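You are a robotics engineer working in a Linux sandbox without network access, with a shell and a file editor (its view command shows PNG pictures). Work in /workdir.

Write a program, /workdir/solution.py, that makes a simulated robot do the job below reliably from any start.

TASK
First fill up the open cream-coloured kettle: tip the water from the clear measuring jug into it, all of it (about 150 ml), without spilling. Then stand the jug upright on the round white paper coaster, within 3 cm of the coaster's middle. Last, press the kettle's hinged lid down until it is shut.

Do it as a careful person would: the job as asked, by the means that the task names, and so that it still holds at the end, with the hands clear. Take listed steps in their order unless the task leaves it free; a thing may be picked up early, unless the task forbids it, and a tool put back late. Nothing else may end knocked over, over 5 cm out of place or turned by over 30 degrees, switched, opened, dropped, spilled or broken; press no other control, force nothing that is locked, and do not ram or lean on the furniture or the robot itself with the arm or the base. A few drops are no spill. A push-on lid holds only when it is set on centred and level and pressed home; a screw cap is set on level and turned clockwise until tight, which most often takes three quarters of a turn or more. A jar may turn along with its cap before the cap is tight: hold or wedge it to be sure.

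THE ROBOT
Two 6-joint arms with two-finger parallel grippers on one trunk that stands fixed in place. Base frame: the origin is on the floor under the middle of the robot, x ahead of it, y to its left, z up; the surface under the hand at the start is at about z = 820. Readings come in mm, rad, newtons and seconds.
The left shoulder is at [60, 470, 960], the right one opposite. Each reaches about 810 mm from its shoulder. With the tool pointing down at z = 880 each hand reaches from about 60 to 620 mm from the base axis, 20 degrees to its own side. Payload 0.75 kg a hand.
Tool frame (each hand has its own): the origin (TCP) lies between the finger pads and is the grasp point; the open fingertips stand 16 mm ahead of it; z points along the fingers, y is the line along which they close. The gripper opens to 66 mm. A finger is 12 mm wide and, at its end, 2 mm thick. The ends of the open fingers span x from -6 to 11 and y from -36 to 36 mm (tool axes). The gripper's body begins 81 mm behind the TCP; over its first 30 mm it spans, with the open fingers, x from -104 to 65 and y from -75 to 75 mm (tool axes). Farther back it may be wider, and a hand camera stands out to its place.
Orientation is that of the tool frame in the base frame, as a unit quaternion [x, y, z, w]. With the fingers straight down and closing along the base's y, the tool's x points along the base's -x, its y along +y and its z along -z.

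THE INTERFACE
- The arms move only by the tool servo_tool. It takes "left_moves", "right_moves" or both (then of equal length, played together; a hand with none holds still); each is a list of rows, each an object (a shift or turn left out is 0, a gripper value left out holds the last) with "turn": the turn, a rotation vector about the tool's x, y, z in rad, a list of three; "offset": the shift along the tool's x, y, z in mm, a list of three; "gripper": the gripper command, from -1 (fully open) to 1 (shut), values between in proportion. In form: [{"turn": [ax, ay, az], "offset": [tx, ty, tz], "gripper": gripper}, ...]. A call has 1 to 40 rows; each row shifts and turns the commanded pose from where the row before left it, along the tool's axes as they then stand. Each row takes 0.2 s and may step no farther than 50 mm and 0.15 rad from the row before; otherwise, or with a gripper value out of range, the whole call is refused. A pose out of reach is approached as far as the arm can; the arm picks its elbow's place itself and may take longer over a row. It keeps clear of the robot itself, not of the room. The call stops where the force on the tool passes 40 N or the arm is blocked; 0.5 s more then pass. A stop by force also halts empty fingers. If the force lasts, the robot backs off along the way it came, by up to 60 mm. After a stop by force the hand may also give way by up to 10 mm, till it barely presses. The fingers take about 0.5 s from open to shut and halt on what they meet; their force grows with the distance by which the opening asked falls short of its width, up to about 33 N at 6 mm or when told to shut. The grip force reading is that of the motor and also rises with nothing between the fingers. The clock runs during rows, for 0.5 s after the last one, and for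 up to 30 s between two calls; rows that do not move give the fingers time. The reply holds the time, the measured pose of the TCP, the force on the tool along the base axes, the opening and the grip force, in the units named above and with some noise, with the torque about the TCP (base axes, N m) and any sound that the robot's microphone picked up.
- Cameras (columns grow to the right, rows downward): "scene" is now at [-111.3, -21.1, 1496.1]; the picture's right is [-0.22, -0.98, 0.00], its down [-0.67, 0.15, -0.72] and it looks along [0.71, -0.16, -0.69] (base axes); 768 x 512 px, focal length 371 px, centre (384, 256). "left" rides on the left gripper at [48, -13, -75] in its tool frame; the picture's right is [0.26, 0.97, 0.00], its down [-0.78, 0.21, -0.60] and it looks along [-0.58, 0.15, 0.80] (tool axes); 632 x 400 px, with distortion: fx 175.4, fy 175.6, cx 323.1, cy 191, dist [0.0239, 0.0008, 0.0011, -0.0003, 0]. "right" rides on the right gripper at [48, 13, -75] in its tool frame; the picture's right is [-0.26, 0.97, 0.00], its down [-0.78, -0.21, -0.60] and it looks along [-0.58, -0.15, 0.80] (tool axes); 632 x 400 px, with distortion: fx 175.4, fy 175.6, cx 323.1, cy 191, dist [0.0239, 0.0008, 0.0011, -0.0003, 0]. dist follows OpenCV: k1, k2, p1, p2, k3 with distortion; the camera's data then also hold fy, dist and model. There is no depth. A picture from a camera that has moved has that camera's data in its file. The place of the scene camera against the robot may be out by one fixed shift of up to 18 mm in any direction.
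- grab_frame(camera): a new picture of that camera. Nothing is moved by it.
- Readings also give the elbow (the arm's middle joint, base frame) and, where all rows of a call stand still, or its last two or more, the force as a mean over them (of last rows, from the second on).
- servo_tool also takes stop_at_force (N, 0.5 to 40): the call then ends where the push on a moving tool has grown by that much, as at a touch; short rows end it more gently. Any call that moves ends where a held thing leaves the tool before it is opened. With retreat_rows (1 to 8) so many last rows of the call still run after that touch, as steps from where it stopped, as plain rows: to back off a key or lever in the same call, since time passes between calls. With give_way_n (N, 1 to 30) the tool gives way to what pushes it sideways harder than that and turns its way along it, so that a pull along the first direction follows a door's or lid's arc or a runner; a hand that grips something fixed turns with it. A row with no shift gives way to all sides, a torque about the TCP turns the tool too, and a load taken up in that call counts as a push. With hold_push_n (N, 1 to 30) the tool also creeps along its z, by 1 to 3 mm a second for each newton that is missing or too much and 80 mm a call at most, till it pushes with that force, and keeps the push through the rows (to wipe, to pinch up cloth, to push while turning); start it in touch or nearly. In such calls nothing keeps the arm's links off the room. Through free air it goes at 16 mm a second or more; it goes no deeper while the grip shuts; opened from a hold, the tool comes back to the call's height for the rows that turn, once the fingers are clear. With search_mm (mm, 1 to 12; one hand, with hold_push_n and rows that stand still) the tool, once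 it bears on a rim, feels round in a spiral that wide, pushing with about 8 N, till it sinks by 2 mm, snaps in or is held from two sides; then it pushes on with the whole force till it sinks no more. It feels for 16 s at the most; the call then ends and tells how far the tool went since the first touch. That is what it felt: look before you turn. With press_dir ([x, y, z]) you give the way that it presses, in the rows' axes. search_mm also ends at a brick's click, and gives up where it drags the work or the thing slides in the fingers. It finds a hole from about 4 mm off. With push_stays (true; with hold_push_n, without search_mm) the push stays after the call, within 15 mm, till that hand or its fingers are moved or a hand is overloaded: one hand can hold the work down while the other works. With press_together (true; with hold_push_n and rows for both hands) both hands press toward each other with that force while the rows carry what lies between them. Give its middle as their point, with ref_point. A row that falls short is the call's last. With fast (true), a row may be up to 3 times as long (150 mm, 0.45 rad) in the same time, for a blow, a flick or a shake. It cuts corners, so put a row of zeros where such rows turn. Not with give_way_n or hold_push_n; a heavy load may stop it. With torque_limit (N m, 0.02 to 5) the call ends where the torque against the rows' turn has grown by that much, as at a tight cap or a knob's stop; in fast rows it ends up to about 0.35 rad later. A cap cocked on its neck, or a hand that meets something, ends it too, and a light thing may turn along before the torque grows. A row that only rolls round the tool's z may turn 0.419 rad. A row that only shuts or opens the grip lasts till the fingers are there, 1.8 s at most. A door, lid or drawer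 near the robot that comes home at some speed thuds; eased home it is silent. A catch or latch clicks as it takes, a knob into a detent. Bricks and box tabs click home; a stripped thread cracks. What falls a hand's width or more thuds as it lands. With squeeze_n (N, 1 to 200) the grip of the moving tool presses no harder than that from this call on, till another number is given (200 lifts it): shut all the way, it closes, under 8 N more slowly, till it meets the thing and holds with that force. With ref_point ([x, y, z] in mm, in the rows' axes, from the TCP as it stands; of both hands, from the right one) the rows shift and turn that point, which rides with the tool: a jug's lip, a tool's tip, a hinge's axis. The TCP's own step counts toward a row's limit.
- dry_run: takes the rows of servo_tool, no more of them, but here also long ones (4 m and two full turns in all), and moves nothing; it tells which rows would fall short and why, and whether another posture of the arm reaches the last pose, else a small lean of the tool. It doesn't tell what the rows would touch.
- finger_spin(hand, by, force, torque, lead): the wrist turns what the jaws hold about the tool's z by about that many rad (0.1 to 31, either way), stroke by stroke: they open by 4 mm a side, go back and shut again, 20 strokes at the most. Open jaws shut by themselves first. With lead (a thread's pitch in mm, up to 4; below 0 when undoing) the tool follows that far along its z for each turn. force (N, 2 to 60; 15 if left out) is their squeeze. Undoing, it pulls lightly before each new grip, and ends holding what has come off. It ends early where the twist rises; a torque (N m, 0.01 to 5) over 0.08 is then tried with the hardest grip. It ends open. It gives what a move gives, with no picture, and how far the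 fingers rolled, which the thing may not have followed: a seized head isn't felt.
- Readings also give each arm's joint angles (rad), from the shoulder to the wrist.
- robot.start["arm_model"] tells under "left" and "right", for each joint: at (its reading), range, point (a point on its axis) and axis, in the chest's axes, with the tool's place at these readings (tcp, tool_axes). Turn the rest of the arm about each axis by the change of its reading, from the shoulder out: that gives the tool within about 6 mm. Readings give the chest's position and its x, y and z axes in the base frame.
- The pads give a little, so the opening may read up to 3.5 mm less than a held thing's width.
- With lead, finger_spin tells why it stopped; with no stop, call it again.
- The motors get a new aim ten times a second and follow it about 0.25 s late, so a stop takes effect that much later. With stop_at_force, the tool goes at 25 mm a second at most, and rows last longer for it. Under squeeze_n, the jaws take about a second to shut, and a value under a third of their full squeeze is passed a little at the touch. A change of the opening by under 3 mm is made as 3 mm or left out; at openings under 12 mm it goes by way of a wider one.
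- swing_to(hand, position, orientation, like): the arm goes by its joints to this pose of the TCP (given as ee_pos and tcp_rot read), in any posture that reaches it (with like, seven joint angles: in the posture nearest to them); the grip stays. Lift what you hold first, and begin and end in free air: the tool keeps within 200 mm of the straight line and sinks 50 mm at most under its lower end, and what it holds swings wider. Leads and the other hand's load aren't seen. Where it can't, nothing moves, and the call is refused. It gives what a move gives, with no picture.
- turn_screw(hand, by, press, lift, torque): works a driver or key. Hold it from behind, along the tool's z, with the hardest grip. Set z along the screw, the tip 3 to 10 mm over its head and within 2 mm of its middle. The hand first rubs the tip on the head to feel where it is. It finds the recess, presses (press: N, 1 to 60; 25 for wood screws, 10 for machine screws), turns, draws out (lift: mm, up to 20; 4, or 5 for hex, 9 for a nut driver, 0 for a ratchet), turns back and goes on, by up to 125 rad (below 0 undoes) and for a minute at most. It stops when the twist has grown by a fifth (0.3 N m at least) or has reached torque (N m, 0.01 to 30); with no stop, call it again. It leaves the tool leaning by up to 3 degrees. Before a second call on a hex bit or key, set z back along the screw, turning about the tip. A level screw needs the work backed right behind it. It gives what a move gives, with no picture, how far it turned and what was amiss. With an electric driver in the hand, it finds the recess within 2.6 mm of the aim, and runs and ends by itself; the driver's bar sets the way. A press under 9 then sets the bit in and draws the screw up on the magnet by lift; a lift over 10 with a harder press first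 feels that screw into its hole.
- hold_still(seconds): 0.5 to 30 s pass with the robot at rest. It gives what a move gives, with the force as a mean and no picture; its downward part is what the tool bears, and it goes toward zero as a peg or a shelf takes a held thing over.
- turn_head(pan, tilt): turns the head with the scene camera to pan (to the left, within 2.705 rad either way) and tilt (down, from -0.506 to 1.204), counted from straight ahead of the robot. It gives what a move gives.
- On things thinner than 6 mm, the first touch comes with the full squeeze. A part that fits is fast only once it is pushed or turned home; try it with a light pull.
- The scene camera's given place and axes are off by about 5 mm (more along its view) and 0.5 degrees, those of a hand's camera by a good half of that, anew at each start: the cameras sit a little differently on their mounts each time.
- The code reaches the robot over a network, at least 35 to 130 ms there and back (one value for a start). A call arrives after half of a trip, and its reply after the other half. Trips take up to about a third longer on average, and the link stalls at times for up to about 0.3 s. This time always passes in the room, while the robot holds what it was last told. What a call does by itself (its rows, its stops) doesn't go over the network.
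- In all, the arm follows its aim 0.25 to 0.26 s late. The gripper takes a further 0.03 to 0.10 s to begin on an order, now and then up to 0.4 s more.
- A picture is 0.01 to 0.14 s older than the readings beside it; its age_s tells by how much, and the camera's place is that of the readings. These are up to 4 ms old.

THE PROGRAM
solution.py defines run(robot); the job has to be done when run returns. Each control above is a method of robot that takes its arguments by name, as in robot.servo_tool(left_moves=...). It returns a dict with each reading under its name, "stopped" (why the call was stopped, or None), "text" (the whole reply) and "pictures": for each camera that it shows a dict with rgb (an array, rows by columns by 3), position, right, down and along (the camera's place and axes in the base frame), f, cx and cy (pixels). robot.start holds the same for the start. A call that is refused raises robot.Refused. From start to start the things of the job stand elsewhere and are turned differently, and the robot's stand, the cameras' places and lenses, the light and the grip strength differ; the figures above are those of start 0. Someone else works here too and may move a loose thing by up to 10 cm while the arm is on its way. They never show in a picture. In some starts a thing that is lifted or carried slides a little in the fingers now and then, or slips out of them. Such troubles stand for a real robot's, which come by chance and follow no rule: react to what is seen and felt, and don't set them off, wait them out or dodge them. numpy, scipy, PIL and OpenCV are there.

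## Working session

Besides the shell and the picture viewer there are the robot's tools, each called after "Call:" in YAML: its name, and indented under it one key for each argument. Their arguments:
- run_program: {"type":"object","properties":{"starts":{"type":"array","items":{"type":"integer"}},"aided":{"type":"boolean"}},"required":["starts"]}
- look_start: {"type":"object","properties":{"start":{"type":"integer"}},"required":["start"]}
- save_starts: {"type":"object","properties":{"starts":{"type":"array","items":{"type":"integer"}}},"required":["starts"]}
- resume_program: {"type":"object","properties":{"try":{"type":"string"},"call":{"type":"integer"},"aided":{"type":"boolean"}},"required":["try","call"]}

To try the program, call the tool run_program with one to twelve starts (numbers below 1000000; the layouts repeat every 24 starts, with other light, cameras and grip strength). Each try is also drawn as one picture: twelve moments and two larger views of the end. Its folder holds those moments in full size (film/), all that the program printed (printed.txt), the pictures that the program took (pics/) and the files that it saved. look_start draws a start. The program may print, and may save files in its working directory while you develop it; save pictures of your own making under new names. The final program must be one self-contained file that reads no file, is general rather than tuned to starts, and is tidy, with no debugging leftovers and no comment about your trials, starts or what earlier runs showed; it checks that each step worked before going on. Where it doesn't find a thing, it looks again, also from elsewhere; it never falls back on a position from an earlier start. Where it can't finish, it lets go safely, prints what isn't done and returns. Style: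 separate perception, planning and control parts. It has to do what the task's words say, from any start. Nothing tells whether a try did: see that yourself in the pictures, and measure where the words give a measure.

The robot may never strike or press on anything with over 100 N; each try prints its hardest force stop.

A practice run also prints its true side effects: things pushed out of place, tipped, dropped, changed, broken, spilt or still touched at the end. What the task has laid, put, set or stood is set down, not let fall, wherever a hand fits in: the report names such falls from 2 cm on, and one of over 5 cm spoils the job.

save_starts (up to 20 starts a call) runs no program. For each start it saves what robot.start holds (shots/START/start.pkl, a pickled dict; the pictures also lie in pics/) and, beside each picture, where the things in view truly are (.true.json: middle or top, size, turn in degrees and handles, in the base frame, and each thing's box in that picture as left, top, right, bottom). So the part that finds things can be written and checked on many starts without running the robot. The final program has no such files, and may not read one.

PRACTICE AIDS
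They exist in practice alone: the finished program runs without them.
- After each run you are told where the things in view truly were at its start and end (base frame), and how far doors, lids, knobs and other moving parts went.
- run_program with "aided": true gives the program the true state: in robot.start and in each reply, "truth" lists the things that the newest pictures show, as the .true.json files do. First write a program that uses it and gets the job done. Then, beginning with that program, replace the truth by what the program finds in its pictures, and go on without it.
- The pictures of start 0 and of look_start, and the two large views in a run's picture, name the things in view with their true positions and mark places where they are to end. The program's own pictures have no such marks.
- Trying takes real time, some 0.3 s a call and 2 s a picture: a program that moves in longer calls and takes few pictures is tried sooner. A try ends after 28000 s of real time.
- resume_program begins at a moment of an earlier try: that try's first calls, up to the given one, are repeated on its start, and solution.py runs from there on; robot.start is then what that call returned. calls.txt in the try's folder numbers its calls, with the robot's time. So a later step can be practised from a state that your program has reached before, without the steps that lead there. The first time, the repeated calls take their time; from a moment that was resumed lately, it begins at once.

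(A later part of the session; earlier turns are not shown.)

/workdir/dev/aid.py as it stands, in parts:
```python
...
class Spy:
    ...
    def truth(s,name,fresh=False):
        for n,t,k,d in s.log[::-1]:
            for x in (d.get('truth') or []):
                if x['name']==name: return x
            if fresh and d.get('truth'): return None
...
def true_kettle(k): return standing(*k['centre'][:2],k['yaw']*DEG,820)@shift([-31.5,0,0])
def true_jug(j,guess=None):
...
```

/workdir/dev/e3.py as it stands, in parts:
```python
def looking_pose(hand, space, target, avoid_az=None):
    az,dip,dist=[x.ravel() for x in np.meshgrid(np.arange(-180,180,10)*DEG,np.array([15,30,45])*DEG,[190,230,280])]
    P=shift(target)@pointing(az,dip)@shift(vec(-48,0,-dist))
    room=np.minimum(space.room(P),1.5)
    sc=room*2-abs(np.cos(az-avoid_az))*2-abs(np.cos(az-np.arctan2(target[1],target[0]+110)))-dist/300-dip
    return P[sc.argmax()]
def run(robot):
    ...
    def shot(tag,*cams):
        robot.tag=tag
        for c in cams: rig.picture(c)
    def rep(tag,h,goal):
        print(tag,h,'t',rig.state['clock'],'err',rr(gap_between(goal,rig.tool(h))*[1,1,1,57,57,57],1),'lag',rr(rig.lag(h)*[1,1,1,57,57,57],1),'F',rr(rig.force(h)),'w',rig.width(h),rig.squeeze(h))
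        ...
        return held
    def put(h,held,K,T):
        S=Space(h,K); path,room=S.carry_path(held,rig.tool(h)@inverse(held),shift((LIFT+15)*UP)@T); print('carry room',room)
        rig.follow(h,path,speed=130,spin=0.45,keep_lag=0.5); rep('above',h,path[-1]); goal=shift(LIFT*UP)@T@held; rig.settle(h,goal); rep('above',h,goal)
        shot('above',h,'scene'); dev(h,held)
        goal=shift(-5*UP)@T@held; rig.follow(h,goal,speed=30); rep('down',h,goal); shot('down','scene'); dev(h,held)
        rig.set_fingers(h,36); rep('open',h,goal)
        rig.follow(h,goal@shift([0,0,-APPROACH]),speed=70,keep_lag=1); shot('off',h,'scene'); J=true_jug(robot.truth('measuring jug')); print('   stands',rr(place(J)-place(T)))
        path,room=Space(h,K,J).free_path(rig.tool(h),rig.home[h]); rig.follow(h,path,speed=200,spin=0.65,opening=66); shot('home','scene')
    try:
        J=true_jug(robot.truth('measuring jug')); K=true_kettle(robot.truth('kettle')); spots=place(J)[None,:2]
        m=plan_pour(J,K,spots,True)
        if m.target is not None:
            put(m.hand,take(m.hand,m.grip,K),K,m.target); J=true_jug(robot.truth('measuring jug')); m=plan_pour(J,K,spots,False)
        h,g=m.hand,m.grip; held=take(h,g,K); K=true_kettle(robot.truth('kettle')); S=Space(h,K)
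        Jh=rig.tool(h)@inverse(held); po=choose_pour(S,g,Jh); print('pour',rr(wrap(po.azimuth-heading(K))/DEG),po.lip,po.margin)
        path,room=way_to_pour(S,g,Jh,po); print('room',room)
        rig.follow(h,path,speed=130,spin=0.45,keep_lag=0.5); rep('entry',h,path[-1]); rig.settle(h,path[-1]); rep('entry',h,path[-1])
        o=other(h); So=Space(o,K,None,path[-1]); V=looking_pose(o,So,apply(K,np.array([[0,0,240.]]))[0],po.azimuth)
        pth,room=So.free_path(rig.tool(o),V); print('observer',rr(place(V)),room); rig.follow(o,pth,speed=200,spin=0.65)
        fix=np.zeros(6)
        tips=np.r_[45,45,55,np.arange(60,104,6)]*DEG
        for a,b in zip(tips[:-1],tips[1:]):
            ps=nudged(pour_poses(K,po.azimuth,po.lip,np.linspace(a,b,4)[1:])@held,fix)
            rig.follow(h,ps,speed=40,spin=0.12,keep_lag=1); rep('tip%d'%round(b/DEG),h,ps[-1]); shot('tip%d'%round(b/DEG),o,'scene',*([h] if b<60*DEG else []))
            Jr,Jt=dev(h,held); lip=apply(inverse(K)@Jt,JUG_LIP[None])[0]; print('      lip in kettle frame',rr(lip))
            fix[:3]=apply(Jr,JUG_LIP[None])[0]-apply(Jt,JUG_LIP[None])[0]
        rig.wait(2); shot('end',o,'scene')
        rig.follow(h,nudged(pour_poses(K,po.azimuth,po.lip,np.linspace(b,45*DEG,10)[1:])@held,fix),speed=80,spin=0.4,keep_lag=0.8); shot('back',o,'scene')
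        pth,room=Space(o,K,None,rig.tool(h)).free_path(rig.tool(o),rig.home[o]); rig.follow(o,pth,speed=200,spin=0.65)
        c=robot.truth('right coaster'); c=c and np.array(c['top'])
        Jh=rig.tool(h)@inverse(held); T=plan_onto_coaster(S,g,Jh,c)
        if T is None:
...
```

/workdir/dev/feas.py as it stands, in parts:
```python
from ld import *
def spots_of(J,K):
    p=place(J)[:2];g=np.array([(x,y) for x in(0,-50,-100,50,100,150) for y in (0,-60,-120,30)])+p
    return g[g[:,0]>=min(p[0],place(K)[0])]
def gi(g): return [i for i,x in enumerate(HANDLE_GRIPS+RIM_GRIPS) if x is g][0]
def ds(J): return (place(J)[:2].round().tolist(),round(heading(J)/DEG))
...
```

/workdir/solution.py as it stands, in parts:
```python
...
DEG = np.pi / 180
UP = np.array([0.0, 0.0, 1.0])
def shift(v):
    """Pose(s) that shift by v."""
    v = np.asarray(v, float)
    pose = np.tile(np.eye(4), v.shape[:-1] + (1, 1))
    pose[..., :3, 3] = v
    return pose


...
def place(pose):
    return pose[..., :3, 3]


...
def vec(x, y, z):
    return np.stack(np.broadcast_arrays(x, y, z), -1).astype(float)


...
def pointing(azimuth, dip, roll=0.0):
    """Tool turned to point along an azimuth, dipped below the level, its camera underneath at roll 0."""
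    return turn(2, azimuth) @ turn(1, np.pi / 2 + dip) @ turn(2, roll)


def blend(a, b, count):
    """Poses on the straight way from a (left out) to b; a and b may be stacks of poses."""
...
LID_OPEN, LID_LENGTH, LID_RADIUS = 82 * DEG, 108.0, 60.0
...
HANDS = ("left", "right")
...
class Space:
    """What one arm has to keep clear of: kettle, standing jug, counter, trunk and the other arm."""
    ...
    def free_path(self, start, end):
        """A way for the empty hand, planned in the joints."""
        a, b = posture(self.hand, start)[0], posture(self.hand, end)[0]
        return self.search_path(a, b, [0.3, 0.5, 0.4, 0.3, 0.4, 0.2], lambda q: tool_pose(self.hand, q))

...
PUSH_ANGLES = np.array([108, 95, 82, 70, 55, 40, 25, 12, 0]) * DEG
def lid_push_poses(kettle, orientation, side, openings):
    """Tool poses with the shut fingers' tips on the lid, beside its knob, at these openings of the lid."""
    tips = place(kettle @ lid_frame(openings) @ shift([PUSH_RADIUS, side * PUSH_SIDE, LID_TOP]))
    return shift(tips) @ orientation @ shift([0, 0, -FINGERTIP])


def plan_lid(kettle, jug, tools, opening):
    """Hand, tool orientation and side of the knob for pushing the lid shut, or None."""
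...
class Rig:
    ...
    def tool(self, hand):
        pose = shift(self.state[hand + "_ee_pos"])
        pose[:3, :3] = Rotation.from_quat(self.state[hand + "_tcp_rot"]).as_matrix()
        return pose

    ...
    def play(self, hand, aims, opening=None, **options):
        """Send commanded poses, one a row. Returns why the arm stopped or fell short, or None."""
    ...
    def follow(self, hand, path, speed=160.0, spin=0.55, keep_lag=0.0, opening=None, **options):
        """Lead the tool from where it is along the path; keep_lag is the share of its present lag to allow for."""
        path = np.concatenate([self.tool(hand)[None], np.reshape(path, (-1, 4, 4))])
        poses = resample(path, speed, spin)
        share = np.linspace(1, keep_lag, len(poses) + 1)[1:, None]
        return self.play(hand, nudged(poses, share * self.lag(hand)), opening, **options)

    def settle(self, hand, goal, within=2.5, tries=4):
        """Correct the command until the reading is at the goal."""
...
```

View /workdir/dev/m1.png

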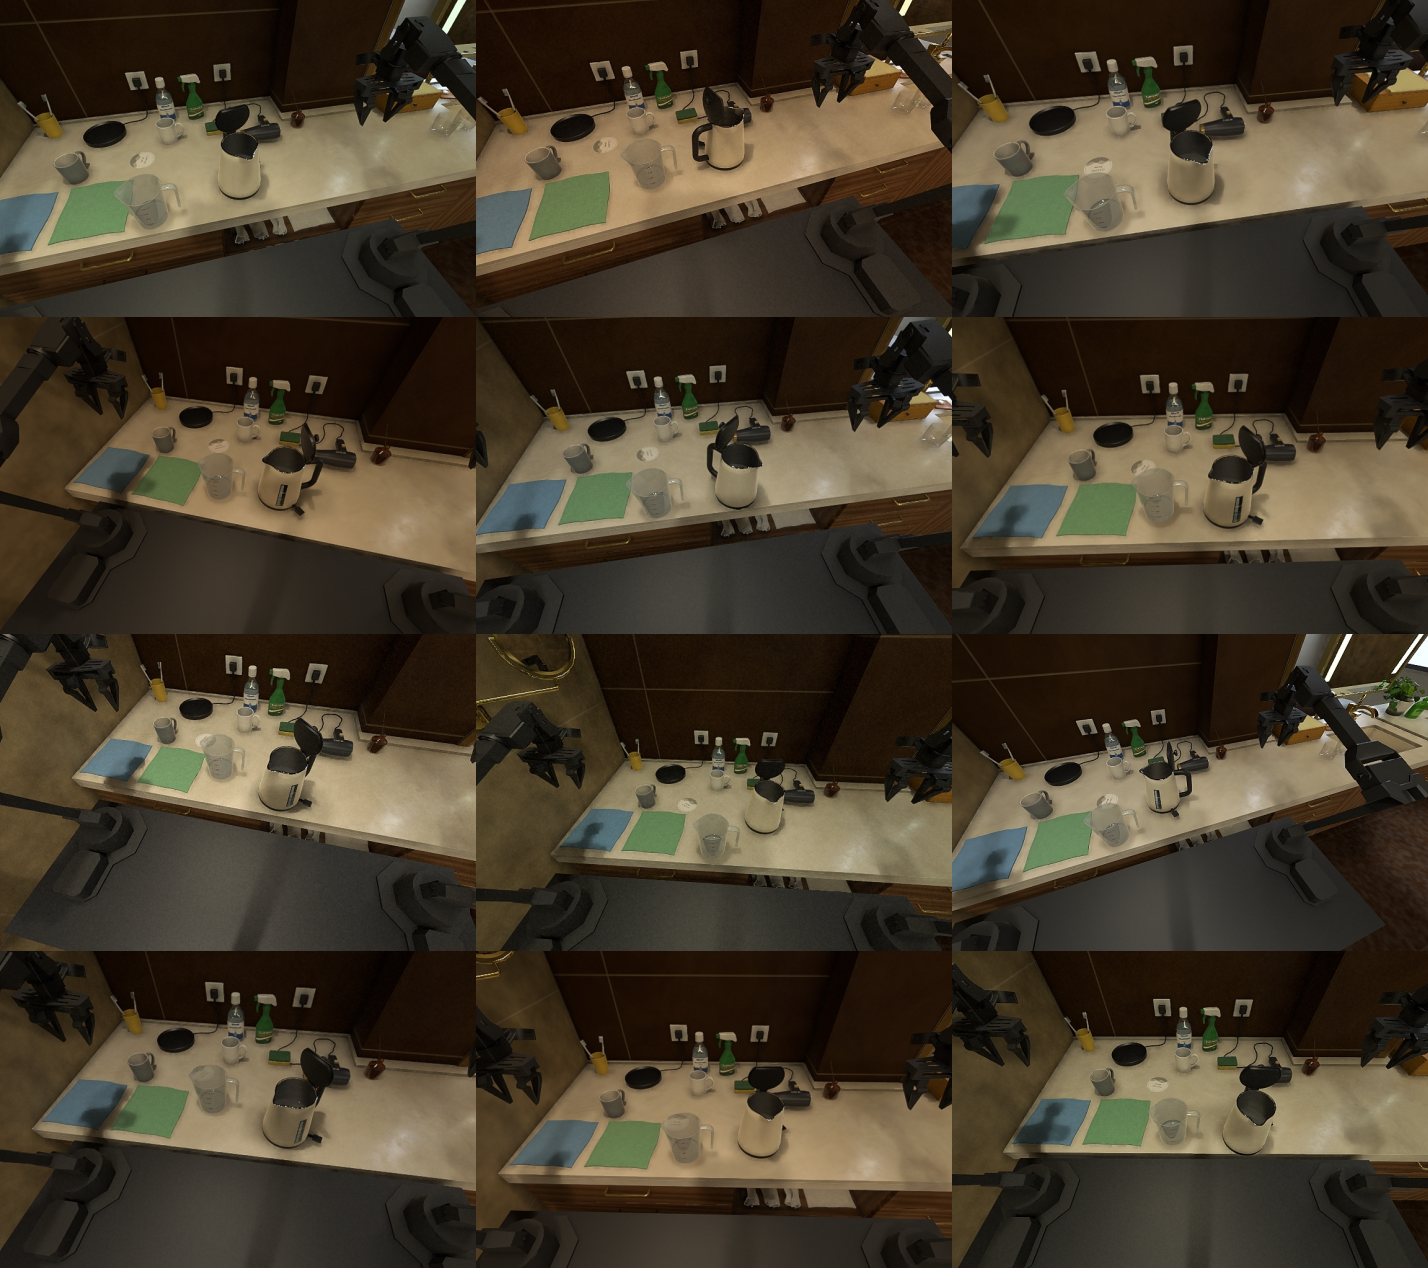

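View /workdir/dev/m2.png

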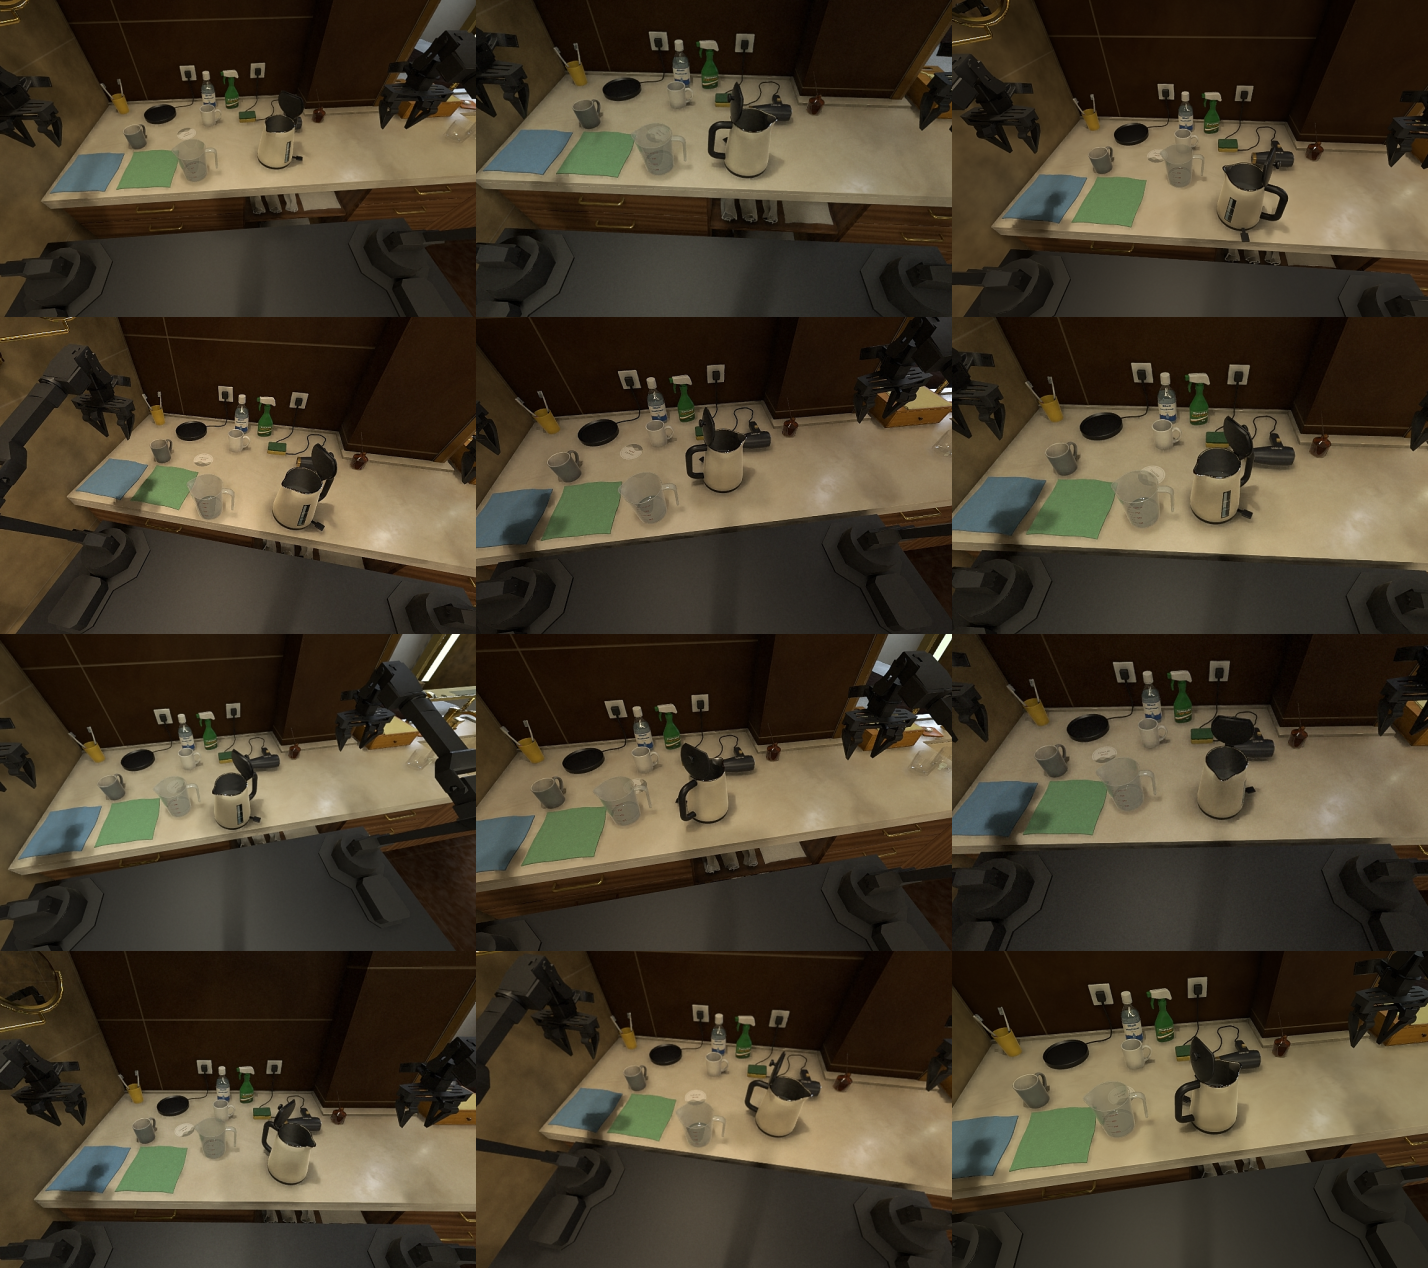

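```bash
cd /workdir && python3 - <<'E'
s=open('dev/e3.py').read()
s=s.replace("[190,230,280]","[240,290,340]").replace("[[0,0,240.]]","[[0,0,190.]]").replace("-dist/300-dip","-abs(dist-290)/200-dip")
s=s.replace("P=shift(target)@pointing(az,dip)@shift(vec(-48,0,-dist))","P=shift(target)@pointing(az,dip)@shift(vec(-48,0,-dist))")
s=s.replace("spots=place(J)[None,:2]","spots=spots_of(J,K)")
s=s.replace("tips=np.r_[45,45,55,np.arange(60,104,6)]*DEG","tips=np.r_[45,45,58,70,80,90,103]*DEG")
s=s.replace("spin=0.12,","spin=0.1,")
s=s.replace("""        put(h,held,K,T)
    finally:""","""        put(h,held,K,T)
        K=true_kettle(robot.truth('kettle')); J=true_jug(robot.truth('measuring jug'))
        h,O,side=plan_lid(K,J,{x:rig.tool(x) for x in HANDS},LID_OPEN); print(h,O[:3,2],side)
        P=lid_push_poses(K,O,side,PUSH_ANGLES); st=shift(40*UP)@P[0]
        path,room=Space(h,K,J).free_path(rig.tool(h),st); print(room)
        rig.follow(h,path,speed=200,spin=0.65,opening=0); rep('st',h,st); shot('st',h,'scene')
        rig.follow(h,P[0],speed=60); rig.settle(h,P[0]); rep('p0',h,P[0]); shot('p0',h,'scene')
        rig.follow(h,P[1:4],speed=35,keep_lag=1); rep('a70',h,P[3]); shot('a70',h,'scene'); print(robot.truth('kettle lid')['now'])
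        rig.follow(h,P[4:-1],speed=50,keep_lag=1); rep('a12',h,P[-2]); shot('a12',h,'scene'); print(robot.truth('kettle lid')['now'])
        rig.follow(h,P[-1],speed=35,keep_lag=0); rep('a0',h,P[-1])
        for dz in (4,8,14,20,30):
            if 'click' in rig.state['text']: break
            g=shift(-dz*UP)@P[-1]; rig.play(h,blend(rig.aim[h],g,3)); rep('d%d'%dz,h,g)
        rig.follow(h,shift(80*UP)@P[-1],speed=60); shot('up',h,'scene')
        path,room=Space(h,K,J,opening=0).free_path(rig.tool(h),rig.home[h]); rig.follow(h,path,speed=200,spin=0.65,opening=66); shot('final','scene')
    finally:""")
s='''def spots_of(J,K):
    p=place(J)[:2];g=np.array([(x,y) for x in(0,-50,-100,50,100,150) for y in (0,-60,-120,30)])+p
    return g[g[:,0]>=min(p[0],place(K)[0])]
'''+s
open('dev/e5.py','w').write(s)
E
cat src/[a-e]_*.py dev/aid.py dev/e5.py > solution.py
```

```text
(no output)
```

Call:
run_program:
  starts: [0,4,14,12]
  aided: true

```text
start 0: the program ran to its end; ended at 134 s after 108 calls; force stops 0; side effects: none; picture: runs/007_start0/film.png
truly, at the start (base frame, mm): measuring jug middle [370.0, 144.0, 892.0], turned -90.0 degrees; kettle middle [475.0, -147.0, 918.0], turned 11.0 degrees; right coaster top [661.0, 212.0, 820.0], turned -172.0 degrees; kettle lid middle [496.0, -143.0, 1076.0], turned to 81.8 degrees (shut 0.0, open 82.0); cleaning cloth middle [447.0, 348.0, 823.0], its own corners [[337.0, 463.0, 823.0], [331.0, 245.0, 823.0], [551.0, 238.0, 823.0], [557.0, 456.0, 823.0]], 100% lying open; mirror cloth middle [447.0, 608.0, 823.0], its own corners [[337.0, 723.0, 823.0], [330.0, 506.0, 823.0], [550.0, 498.0, 823.0], [557.0, 715.0, 823.0]], 100% lying open; mug middle [630.0, 440.0, 867.0], turned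 -20.0 degrees
truly, at the end (base frame, mm): measuring jug middle [658.0, 198.0, 893.0], turned -90.0 degrees; kettle middle [475.0, -147.0, 918.0], turned 11.0 degrees; right coaster top [661.0, 212.0, 820.0], turned -172.0 degrees; kettle lid middle [447.0, -152.0, 1019.0], turned to -0.0 degrees (shut 0.0, open 82.0); cleaning cloth middle [447.0, 348.0, 823.0], its own corners [[337.0, 463.0, 823.0], [331.0, 245.0, 823.0], [551.0, 238.0, 823.0], [557.0, 456.0, 823.0]], 100% lying open; mirror cloth middle [447.0, 608.0, 823.0], its own corners [[337.0, 723.0, 823.0], [330.0, 506.0, 823.0], [550.0, 498.0, 823.0], [557.0, 715.0, 823.0]], 100% lying open; mug middle [630.0, 440.0, 867.0], turned -20.0 degrees
truly, parts that move: kettle lid turns from 0 (shut) to 82 (open) degrees: 81.8 at the start, -0 to 81.8 on the way, -0 at the end; top linen drawer slides from 0 (shut) to 360 (open) mm: 0 at the start, 0 to 0 on the way, 0 at the end; make-up mirror arm turns from 0 (shut) to 60 (open) degrees: 60 at the start, 60 to 60 on the way, 60 at the end; make-up mirror turns from 0 (shut) to 35 (open) degrees: -0 at the start, -0 to -0 on the way, -0 at the end; small spray bottle trigger turns from 0 (shut) to 20 (open) degrees: -0 at the start, -0 to -0 on the way, -0 at the end
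 [-3.3, -2.2, -2.5, 0.0, 0.3, -0.7] F [0.0, -4.0, 5.0] w 36.0 0.0
   moved [0.0, 0.0, 0.0] 0.0
mid left t 82.2 err [-2.6, 1.6, -4.4, 0.9, 0.0, -0.2] lag [-0.8, -3.8, 1.8, -0.9, 0.3, -0.5] F [-4.0, 14.0, 5.0] w 36.0 0.1
mid left t 86.9 err [0.3, 0.3, -2.3, 0.3, 0.2, 0.3] lag [-1.8, -2.8, 13.0, -1.8, -0.2, -0.3] F [1.0, 3.0, -4.0] w 36.0 0.1
at left t 88.7 err [-0.9, 0.6, 10.7, -0.8, -0.4, 0.2] lag [-0.9, -3.4, 2.3, -1.0, 0.2, -0.4] F [-5.0, 14.0, 4.0] w 36.0 0.0
shut left t 90.3 err [-0.1, -0.3, 9.8, -1.0, -0.2, -0.1] lag [-1.7, -2.5, 3.2, -0.8, 0.1, -0.1] F [-3.0, 6.0, 4.0] w 9.1 32.8
      true-read at tcp [1.7, -10.2, -10.3, 2.0, 0.0, 2.0] lip [-4.0, -12.0, -4.0] tilt 1.0
lift left t 92.2 err [0.4, 2.8, -8.8, 2.5, 0.6, 0.1] lag [-0.4, -2.8, 23.8, -2.5, -0.6, -0.1] F [-0.0, 2.0, -12.0] w 9.1 32.6
      true-read at tcp [2.3, -9.5, -9.9, 1.4, 0.5, 2.1] lip [-3.0, -11.0, -6.0] tilt 4.0
carry room 1.7526510116488438
above left t 95.7 err [-1.5, -0.6, 4.6, -1.1, 0.5, 0.3] lag [1.3, -0.8, 7.3, -0.1, -0.8, -0.3] F [-18.0, 15.0, 2.0] w 9.1 32.5
above left t 98.2 err [1.5, 0.1, 0.4, -0.1, -0.2, -0.2] lag [-2.3, -0.3, 2.0, 0.6, -0.3, 0.2] F [4.0, -2.0, 2.0] w 8.4 32.7
      true-read at tcp [-1.8, -10.4, -8.5, 2.0, -2.1, 1.5] lip [-8.0, -12.0, -3.0] tilt 3.0
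down left t 100.5 err [0.4, -2.8, 10.8, 1.0, -1.0, -0.5] lag [-0.4, 2.8, -10.8, -1.0, 1.0, 0.5] F [-15.0, 10.0, 10.0] w 8.4 32.9
      true-read at tcp [-0.6, -10.4, -8.9, 2.9, 0.0, 1.4] lip [-5.0, -13.0, -1.0] tilt 4.0
open left t 102.1 err [1.3, -0.1, 1.4, 0.3, -0.4, 0.1] lag [-1.3, 0.1, -1.4, -0.3, 0.4, -0.1] F [-2.0, 1.0, 4.0] w 36.4 0.0
   stands [-3.0, -2.0, 0.0]
right [ 0.1830127   0.6830127  -0.70710678] 1
1.3916965658805216
st right t 115.0 err [-2.2, -0.8, -2.3, -0.8, 0.6, -0.4] lag [2.2, 0.8, 2.3, 0.8, -0.6, 0.4] F [-22.0, -9.0, -10.0] w 0.0 26.4
p0 right t 119.4 err [-0.3, 0.4, 0.6, 0.1, -0.2, 0.2] lag [-5.3, -4.4, 18.7, 1.2, -1.8, -0.4] F [26.0, 10.0, 9.0] w 0.0 25.7
a70 right t 122.1 err [1.4, -2.9, 4.4, 0.3, -0.2, -0.4] lag [-6.7, -1.5, 14.3, 0.9, -1.7, 0.0] F [20.0, 6.0, 7.0] w 0.0 25.5
2.8
a12 right t 125.0 err [-2.3, 0.0, 3.1, 0.0, -0.3, -0.2] lag [-4.4, -1.5, 11.2, 0.9, -1.4, 0.2] F [18.0, 5.0, 2.0] w 0.0 26.3
2.8
a0 right t 126.7 err [0.5, 0.7, 7.0, -0.2, -0.7, -0.2] lag [-0.5, -0.7, -7.0, 0.2, 0.7, 0.2] F [0.0, -1.0, 8.0] w 0.0 25.6
     NOTE 103 None ['heard: click']
d4 right t 127.8 err [0.3, 0.5, 7.4, -0.2, -0.7, -0.1] lag [-0.3, -0.5, -7.4, 0.2, 0.7, 0.1] F [2.0, -2.0, 9.0] w 0.0 25.9

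start 4: the program crashed; ended at 83 s after 56 calls; force stops 0; side effects: jug tipped; jug was dropped, not set down; picture: runs/007_start4/film.png
truly, at the start (base frame, mm): measuring jug middle [361.0, 112.0, 892.0], turned -90.0 degrees; kettle middle [407.0, -145.0, 918.0], turned 44.0 degrees; right coaster top [662.0, 180.0, 820.0], turned -148.0 degrees; kettle lid middle [422.0, -130.0, 1076.0], turned to 81.8 degrees (shut 0.0, open 82.0); cleaning cloth middle [447.0, 348.0, 823.0], its own corners [[337.0, 463.0, 823.0], [331.0, 245.0, 823.0], [551.0, 238.0, 823.0], [557.0, 456.0, 823.0]], 100% lying open; mirror cloth middle [447.0, 608.0, 823.0], its own corners [[337.0, 723.0, 823.0], [330.0, 506.0, 823.0], [550.0, 498.0, 823.0], [557.0, 715.0, 823.0]], 100% lying open; mug middle [630.0, 440.0, 867.0], turned -20.0 degrees
truly, at the end (base frame, mm): measuring jug middle [198.0, -385.0, 51.0], turned -115.0 degrees; kettle middle [407.0, -145.0, 918.0], turned 44.0 degrees; right coaster top [662.0, 180.0, 820.0], turned -148.0 degrees; kettle lid middle [423.0, -130.0, 1076.0], turned to 82.0 degrees (shut 0.0, open 82.0); cleaning cloth middle [447.0, 348.0, 823.0], its own corners [[337.0, 463.0, 823.0], [331.0, 245.0, 823.0], [551.0, 238.0, 823.0], [557.0, 456.0, 823.0]], 100% lying open; mirror cloth middle [447.0, 608.0, 823.0], its own corners [[337.0, 723.0, 823.0], [330.0, 506.0, 823.0], [550.0, 498.0, 823.0], [557.0, 715.0, 823.0]], 100% lying open; mug middle [630.0, 440.0, 867.0], turned -20.0 degrees
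truly, parts that move: kettle lid turns from 0 (shut) to 82 (open) degrees: 81.8 at the start, 81.8 to 82 on the way, 82 at the end; kettle switch turns from 0 (shut) to 14 (open) degrees: 0 at the start, 0 to 0 on the way, 0 at the end; make-up mirror arm turns from 0 (shut) to 60 (open) degrees: 60 at the start, 60 to 60 on the way, 60 at the end; top linen drawer slides from 0 (shut) to 360 (open) mm: 0 at the start, 0 to 0 on the way, 0 at the end; make-up mirror turns from 0 (shut) to 35 (open) degrees: -0 at the start, -0 to -0 on the way, -0 at the end
3.0, 256.0]
tip80 right t 41.4 err [-0.9, 0.5, 0.0, 0.1, -0.1, -0.1] lag [3.0, -1.4, 3.8, 0.3, -0.2, -0.0] F [-4.0, -10.0, -6.0] w 9.4 27.1
      true-read at tcp [8.7, -12.6, 8.2, -1.2, 1.1, -1.9] lip [8.0, -17.0, 6.0] tilt 81.0
      lip in kettle frame [-15.0, -12.0, 253.0]
tip90 right t 44.4 err [0.6, -2.0, 0.5, 0.0, -0.1, -0.1] lag [2.4, 0.6, 3.3, 0.3, -0.1, 0.1] F [-6.0, -14.0, -7.0] w 9.2 26.9
      true-read at tcp [8.1, -12.8, 10.2, -1.8, 0.9, -3.1] lip [7.0, -19.0, 9.0] tilt 92.0
      lip in kettle frame [-17.0, -13.0, 254.0]
tip103 right t 48.1 err [-0.3, 2.4, -1.3, 0.2, -0.2, 0.1] lag [2.7, -1.8, 4.6, 0.1, 0.0, -0.0] F [-7.0, -16.0, -8.0] w 9.4 27.2
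      true-read at tcp [6.5, -12.7, 13.6, -1.5, -0.3, -3.6] lip [8.0, -17.0, 14.0] tilt 104.0
      lip in kettle frame [-12.0, -7.0, 255.0]
carry room 1.324588069952183
     NOTE 45 stopped in row 10 (right hand): the held thing left the tool; the commanded pose is now the measured one ['heard: thud, thud', 'stopped in row 10 (right hand): the held thing left the tool; the commanded pose is now the measured one']
above right t 63.1 err [-135.6, -225.5, 195.1, -20.9, 1.6, 0.9] lag [0.0, 0.0, 0.0, 0.0, 0.0, 0.0] F [-1.0, 4.0, 3.0] w 0.0 21.2
above right t 69.9 err [-1.5, 0.0, 1.8, -0.3, 0.1, 0.0] lag [1.5, -0.0, -1.8, 0.3, -0.1, -0.0] F [-4.0, -17.0, 4.0] w 0.0 21.2
      true-read at tcp [-171.7, -500.1, -914.0, 27.4, 81.1, -11.8] lip [-61.0, -538.0, -918.0] tilt 86.0
down right t 72.4 err [0.7, 0.7, 5.5, 0.3, 0.2, -0.2] lag [-0.7, -0.7, -5.5, -0.3, -0.2, 0.2] F [-1.0, 0.0, 4.0] w 0.0 21.0
      true-read at tcp [-173.9, -500.8, -887.7, 27.1, 81.0, -11.2] lip [-64.0, -538.0, -893.0] tilt 86.0
open right t 74.1 err [0.6, -0.1, 2.7, 0.2, 0.2, -0.0] lag [-0.6, 0.1, -2.7, -0.2, -0.2, 0.0] F [-3.0, -10.0, 4.0] w 36.1 0.1
   stands [-158.0, -498.0, -842.0]
Traceback (most recent call last):
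  File "solution.py", line 787, in run
    T=plan_hand_over(S,g,Jh,c,spots); put(h,held,K,T); J=true_jug(robot.truth('measuring jug')); m=plan_to_coaster(J,K,c,spots); h=m.hand; held=take(h,m.grip,K); T=m.target
                                                                                                                                   ^^^^^^
AttributeError: 'NoneType' object has no attribute 'hand'

start 14: the program ran to its end; ended at 127 s after 102 calls; force stops 0; side effects: none; picture: runs/007_start14/film.png
truly, at the start (base frame, mm): measuring jug middle [519.0, 83.0, 892.0], turned -90.0 degrees; kettle middle [355.0, -161.0, 918.0], turned -115.0 degrees; right coaster top [664.0, 221.0, 820.0], turned -77.0 degrees; kettle lid middle [346.0, -181.0, 1076.0], turned to 81.8 degrees (shut 0.0, open 82.0); make-up mirror arm middle [482.0, 632.0, 1380.0], turned to 60.0 degrees (shut 0.0, open 60.0); cleaning cloth middle [397.0, 348.0, 823.0], its own corners [[287.0, 463.0, 823.0], [281.0, 245.0, 823.0], [501.0, 238.0, 823.0], [507.0, 456.0, 823.0]], 100% lying open; mirror cloth middle [397.0, 608.0, 823.0], its own corners [[287.0, 723.0, 823.0], [280.0, 506.0, 823.0], [500.0, 498.0, 823.0], [507.0, 715.0, 823.0]], 100% lying open; mug middle [580.0, 440.0, 867.0], turned -20.0 degrees; make-up mirror middle [533.0, 602.0, 1480.0], turned to -0.0 degrees (shut 0.0, open 35.0)
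truly, at the end (base frame, mm): measuring jug middle [667.0, 236.0, 893.0], turned 99.0 degrees; kettle middle [355.0, -161.0, 918.0], turned -115.0 degrees; kettle lid middle [367.0, -136.0, 1019.0], turned to -0.0 degrees (shut 0.0, open 82.0); make-up mirror arm middle [482.0, 632.0, 1380.0], turned to 60.0 degrees (shut 0.0, open 60.0); cleaning cloth middle [397.0, 348.0, 823.0], its own corners [[287.0, 463.0, 823.0], [281.0, 245.0, 823.0], [501.0, 238.0, 823.0], [507.0, 456.0, 823.0]], 100% lying open; mirror cloth middle [397.0, 608.0, 823.0], its own corners [[287.0, 723.0, 823.0], [280.0, 506.0, 823.0], [500.0, 498.0, 823.0], [507.0, 715.0, 823.0]], 100% lying open; mug middle [580.0, 440.0, 867.0], turned -20.0 degrees; make-up mirror middle [533.0, 602.0, 1480.0], turned to -0.0 degrees (shut 0.0, open 35.0)
truly, parts that move: kettle lid turns from 0 (shut) to 82 (open) degrees: 81.8 at the start, -0 to 81.8 on the way, -0 at the end; make-up mirror arm turns from 0 (shut) to 60 (open) degrees: 60 at the start, 60 to 60 on the way, 60 at the end; make-up mirror turns from 0 (shut) to 35 (open) degrees: -0 at the start, -0 to -0 on the way, -0 at the end; kettle switch turns from 0 (shut) to 14 (open) degrees: 0 at the start, 0 to 0 on the way, 0 at the end; small spray bottle trigger turns from 0 (shut) to 20 (open) degrees: -0 at the start, -0 to -0 on the way, -0 at the end; top linen drawer slides from 0 (shut) to 360 (open) mm: 0 at the start, 0 to 0 on the way, 0 at the end
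w 8.3 33.0
      true-read at tcp [4.5, 1.7, 1.6, 0.9, -0.5, -1.8] lip [3.0, 6.0, -0.0] tilt 71.0
      lip in kettle frame [-15.0, 4.0, 245.0]
tip80 left t 66.4 err [-0.5, 0.3, 1.3, -0.3, -0.2, -0.4] lag [-1.2, 2.3, 9.0, -0.9, -0.2, 0.3] F [-7.0, 20.0, -7.0] w 7.9 33.6
      true-read at tcp [5.9, 0.7, 1.7, 1.5, 0.4, 2.3] lip [7.0, 3.0, 1.0] tilt 81.0
      lip in kettle frame [-14.0, 9.0, 240.0]
tip90 left t 69.2 err [0.0, 0.2, -0.2, -0.0, -0.1, 0.0] lag [-1.3, 2.1, 9.2, -0.8, -0.1, 0.3] F [-6.0, 21.0, -8.0] w 7.9 33.0
      true-read at tcp [6.3, 0.2, 1.7, 1.2, 0.1, 2.0] lip [7.0, 3.0, 1.0] tilt 91.0
      lip in kettle frame [-15.0, 5.0, 238.0]
tip103 left t 72.7 err [0.4, -1.4, -0.1, 0.1, -0.1, 0.4] lag [-1.7, 3.5, 9.2, -0.9, -0.0, -0.1] F [-6.0, 23.0, -9.0] w 7.9 32.8
      true-read at tcp [6.0, 0.6, 2.8, 0.8, 0.0, 1.0] lip [6.0, 3.0, 3.0] tilt 104.0
      lip in kettle frame [-14.0, 5.0, 240.0]
carry room 1.8033224602157036
above left t 87.9 err [-0.7, 3.3, 12.8, -1.0, -0.1, -0.5] lag [-0.9, 1.1, 0.6, -0.3, -0.3, 0.5] F [3.0, -2.0, 4.0] w 7.9 33.1
above left t 91.8 err [0.3, -1.0, -1.4, 0.1, 0.0, -0.2] lag [-1.0, -1.3, 8.2, -1.1, -1.1, -0.0] F [-7.0, 4.0, 1.0] w 7.9 33.2
      true-read at tcp [3.2, 4.8, -0.7, 1.5, 1.2, 0.3] lip [5.0, 4.0, -6.0] tilt 2.0
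down left t 93.8 err [2.4, -1.2, 6.0, -0.7, -0.5, -0.2] lag [-2.4, 1.2, -6.0, 0.7, 0.5, 0.2] F [-13.0, 5.0, 11.0] w 7.9 32.8
      true-read at tcp [3.8, 5.1, -0.7, 0.5, 0.5, -0.7] lip [2.0, 4.0, -2.0] tilt 0.0
open left t 96.3 err [2.4, -1.3, 6.1, -0.6, -0.7, -0.1] lag [-2.4, 1.3, -6.1, 0.6, 0.7, 0.1] F [1.0, 0.0, -1.0] w 36.0 0.0
   stands [5.0, 4.0, 0.0]
right [-0.10395585  0.18005681 -0.9781476 ] -1
1.3861682968295703
st right t 108.3 err [2.3, -0.7, -2.2, -0.6, -0.1, -0.4] lag [-2.3, 0.7, 2.2, 0.6, 0.1, 0.4] F [-14.0, -9.0, -14.0] w 0.0 25.3
p0 right t 111.3 err [0.3, 0.1, 0.4, -0.2, -0.1, 0.0] lag [-4.3, -1.9, 8.3, 1.3, -1.0, 0.2] F [16.0, 10.0, 9.0] w 0.0 25.5
a70 right t 113.9 err [-4.3, -3.8, 5.8, 0.8, -1.2, 0.1] lag [-0.0, 1.9, 2.6, 0.6, 0.1, 0.1] F [-14.0, -12.0, -13.0] w 0.0 25.9
66.5
a12 right t 117.0 err [2.0, 0.9, 5.3, 0.3, -0.4, -0.1] lag [-2.0, 1.0, -2.7, 0.3, 0.5, 0.2] F [3.0, 3.0, 8.0] w 0.0 25.7
2.9
a0 right t 118.8 err [1.1, 0.1, 2.0, -0.1, -0.3, -0.4] lag [-1.1, -0.1, -2.0, 0.1, 0.3, 0.4] F [11.0, 8.0, 15.0] w 0.0 25.7
     NOTE 97 None ['heard: click']
d4 right t 120.0 err [1.4, 0.2, 3.2, 0.0, -0.5, -0.4] lag [-1.4, -0.2, -3.2, -0.0, 0.5, 0.4] F [14.0, 10.0, 19.0] w 0.0 26.0

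start 12: the program ran to its end; ended at 159 s after 131 calls; force stops 0; side effects: none; picture: runs/007_start12/film.png
truly, at the start (base frame, mm): measuring jug middle [452.0, 130.0, 892.0], turned -90.0 degrees; kettle middle [543.0, -237.0, 918.0], turned -49.0 degrees; right coaster top [735.0, 217.0, 820.0], turned 141.0 degrees; kettle lid middle [557.0, -253.0, 1076.0], turned to 81.8 degrees (shut 0.0, open 82.0); make-up mirror arm middle [582.0, 632.0, 1380.0], turned to 60.0 degrees (shut 0.0, open 60.0); kettle switch middle [486.0, -318.0, 842.0], turned to 0.0 degrees (shut 0.0, open 14.0); cleaning cloth middle [497.0, 348.0, 823.0], its own corners [[387.0, 463.0, 823.0], [381.0, 245.0, 823.0], [601.0, 238.0, 823.0], [607.0, 456.0, 823.0]], 100% lying open; mirror cloth middle [497.0, 608.0, 823.0], its own corners [[387.0, 723.0, 823.0], [380.0, 506.0, 823.0], [600.0, 498.0, 823.0], [607.0, 715.0, 823.0]], 100% lying open
truly, at the end (base frame, mm): measuring jug middle [726.0, 214.0, 893.0], turned -170.0 degrees; kettle middle [543.0, -237.0, 918.0], turned -49.0 degrees; right coaster top [735.0, 217.0, 820.0], turned 141.0 degrees; kettle lid middle [525.0, -215.0, 1019.0], turned to -0.0 degrees (shut 0.0, open 82.0); kettle switch middle [486.0, -318.0, 842.0], turned to 0.0 degrees (shut 0.0, open 14.0); make-up mirror arm middle [582.0, 632.0, 1380.0], turned to 60.0 degrees (shut 0.0, open 60.0); cleaning cloth middle [497.0, 348.0, 823.0], its own corners [[387.0, 463.0, 823.0], [381.0, 245.0, 823.0], [601.0, 238.0, 823.0], [607.0, 456.0, 823.0]], 100% lying open; mirror cloth middle [497.0, 608.0, 823.0], its own corners [[387.0, 723.0, 823.0], [380.0, 506.0, 823.0], [600.0, 498.0, 823.0], [607.0, 715.0, 823.0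]], 100% lying open
truly, parts that move: kettle lid turns from 0 (shut) to 82 (open) degrees: 81.8 at the start, -0 to 81.8 on the way, -0 at the end; make-up mirror arm turns from 0 (shut) to 60 (open) degrees: 60 at the start, 60 to 60 on the way, 60 at the end; kettle switch turns from 0 (shut) to 14 (open) degrees: 0 at the start, 0 to 0 on the way, 0 at the end; top linen drawer slides from 0 (shut) to 360 (open) mm: 0 at the start, 0 to 0 on the way, 0 at the end; small spray bottle trigger turns from 0 (shut) to 20 (open) degrees: -0 at the start, -0 to -0 on the way, -0 at the end; hair dryer switch slides from 0 (shut) to 16 (open) mm: -0 at the start, -0 to -0 on the way, -0 at the end
 [0.3, 0.5, -0.6, -0.1, 0.1, 0.2] lag [1.5, -2.1, 0.1, -0.5, -0.1, 0.1] F [-11.0, 4.0, 4.0] w 35.9 0.1
at left t 116.8 err [-1.0, 1.0, -0.7, 0.1, 0.1, 0.1] lag [2.5, -3.0, 0.8, -0.6, -0.2, -0.0] F [-11.0, 5.0, 5.0] w 35.9 0.0
shut left t 118.6 err [-0.3, 0.5, -0.5, 0.1, 0.0, 0.2] lag [1.8, -2.5, 0.6, -0.6, -0.1, -0.1] F [-10.0, 4.0, 5.0] w 7.8 33.0
      true-read at tcp [-1.8, -1.1, 1.2, -0.2, -0.2, -0.4] lip [-2.0, -2.0, 2.0] tilt 0.0
lift left t 120.7 err [-4.2, 2.0, -0.2, 1.2, 2.5, -0.2] lag [4.2, -2.0, 15.2, -1.2, -2.5, 0.2] F [-1.0, -0.0, -11.0] w 7.8 33.6
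      true-read at tcp [-1.9, -0.2, 0.7, -2.1, -0.7, 0.0] lip [-2.0, 1.0, 3.0] tilt 2.0
carry room 1.5943761686452453
above left t 124.0 err [-1.2, -0.7, 1.2, 0.0, -0.4, -0.0] lag [3.3, -0.3, 6.4, -0.6, -0.9, 0.1] F [-27.0, 3.0, 0.0] w 7.8 33.5
above left t 125.4 err [1.7, -0.1, -1.1, 0.3, 0.3, -0.0] lag [1.6, -0.3, 7.4, -0.9, -1.1, 0.1] F [-28.0, 2.0, 0.0] w 7.8 32.5
      true-read at tcp [-0.4, -2.0, 1.3, -0.3, -0.4, 0.1] lip [-1.0, -2.0, 2.0] tilt 0.0
down left t 127.5 err [0.7, 0.4, 3.9, 0.2, -0.2, -0.0] lag [-0.7, -0.4, -3.9, -0.2, 0.2, 0.0] F [-10.0, 0.0, 6.0] w 7.8 33.0
      true-read at tcp [-0.8, -1.6, 0.1, 0.1, -0.8, 0.1] lip [-2.0, -1.0, 3.0] tilt 1.0
open left t 129.1 err [0.2, 0.7, 0.2, 0.4, -0.0, -0.1] lag [-0.2, -0.7, -0.2, -0.4, 0.0, 0.1] F [-8.0, 2.0, 5.0] w 35.9 0.1
   stands [2.0, -1.0, 0.0]
right [ 0.21130913  0.36599815 -0.90630779] 1
0.8069906607922545
st right t 139.0 err [-3.0, 1.8, 0.3, -0.4, 0.4, -0.2] lag [3.0, -1.8, -0.3, 0.4, -0.4, 0.2] F [-25.0, -5.0, -16.0] w 0.0 23.7
p0 right t 142.2 err [0.1, 0.1, -2.0, -0.3, 0.3, 0.2] lag [-4.4, -2.1, 19.2, 0.7, -2.3, 0.1] F [13.0, 4.0, 0.0] w 0.0 23.5
a70 right t 144.9 err [1.6, -1.2, 3.9, -0.2, -0.5, 0.3] lag [-6.0, -0.9, 15.3, 0.9, -1.8, -0.2] F [24.0, 6.0, 12.0] w 0.0 23.9
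3.2
a12 right t 147.8 err [-2.2, 1.1, 2.9, -0.2, -0.3, -0.1] lag [-3.8, -2.0, 12.4, 1.1, -1.5, -0.0] F [20.0, 7.0, 7.0] w 0.0 23.1
2.9
a0 right t 149.5 err [-0.3, -0.6, 6.1, 0.0, -0.6, -0.1] lag [0.3, 0.6, -6.1, -0.0, 0.6, 0.1] F [2.0, 0.0, 7.0] w 0.0 23.4
d4 right t 150.7 err [0.2, -0.2, 6.2, 0.1, -0.5, -0.1] lag [-0.2, 0.2, -6.2, -0.1, 0.5, 0.1] F [6.0, 1.0, 12.0] w 0.0 23.3
d8 right t 151.8 err [0.0, -0.3, 9.2, 0.3, -0.7, -0.0] lag [-0.0, 0.3, -9.2, -0.3, 0.7, 0.0] F [7.0, 1.0, 18.0] w 0.0 22.9
     NOTE 126 None ['heard: click']
d14 right t 153.0 err [0.3, -0.3, 12.5, 0.6, -1.0, -0.2] lag [-0.3, 0.3, -12.5, -0.6, 1.0, 0.2] F [5.0, 1.0, 19.0] w 0.0 24.2
```

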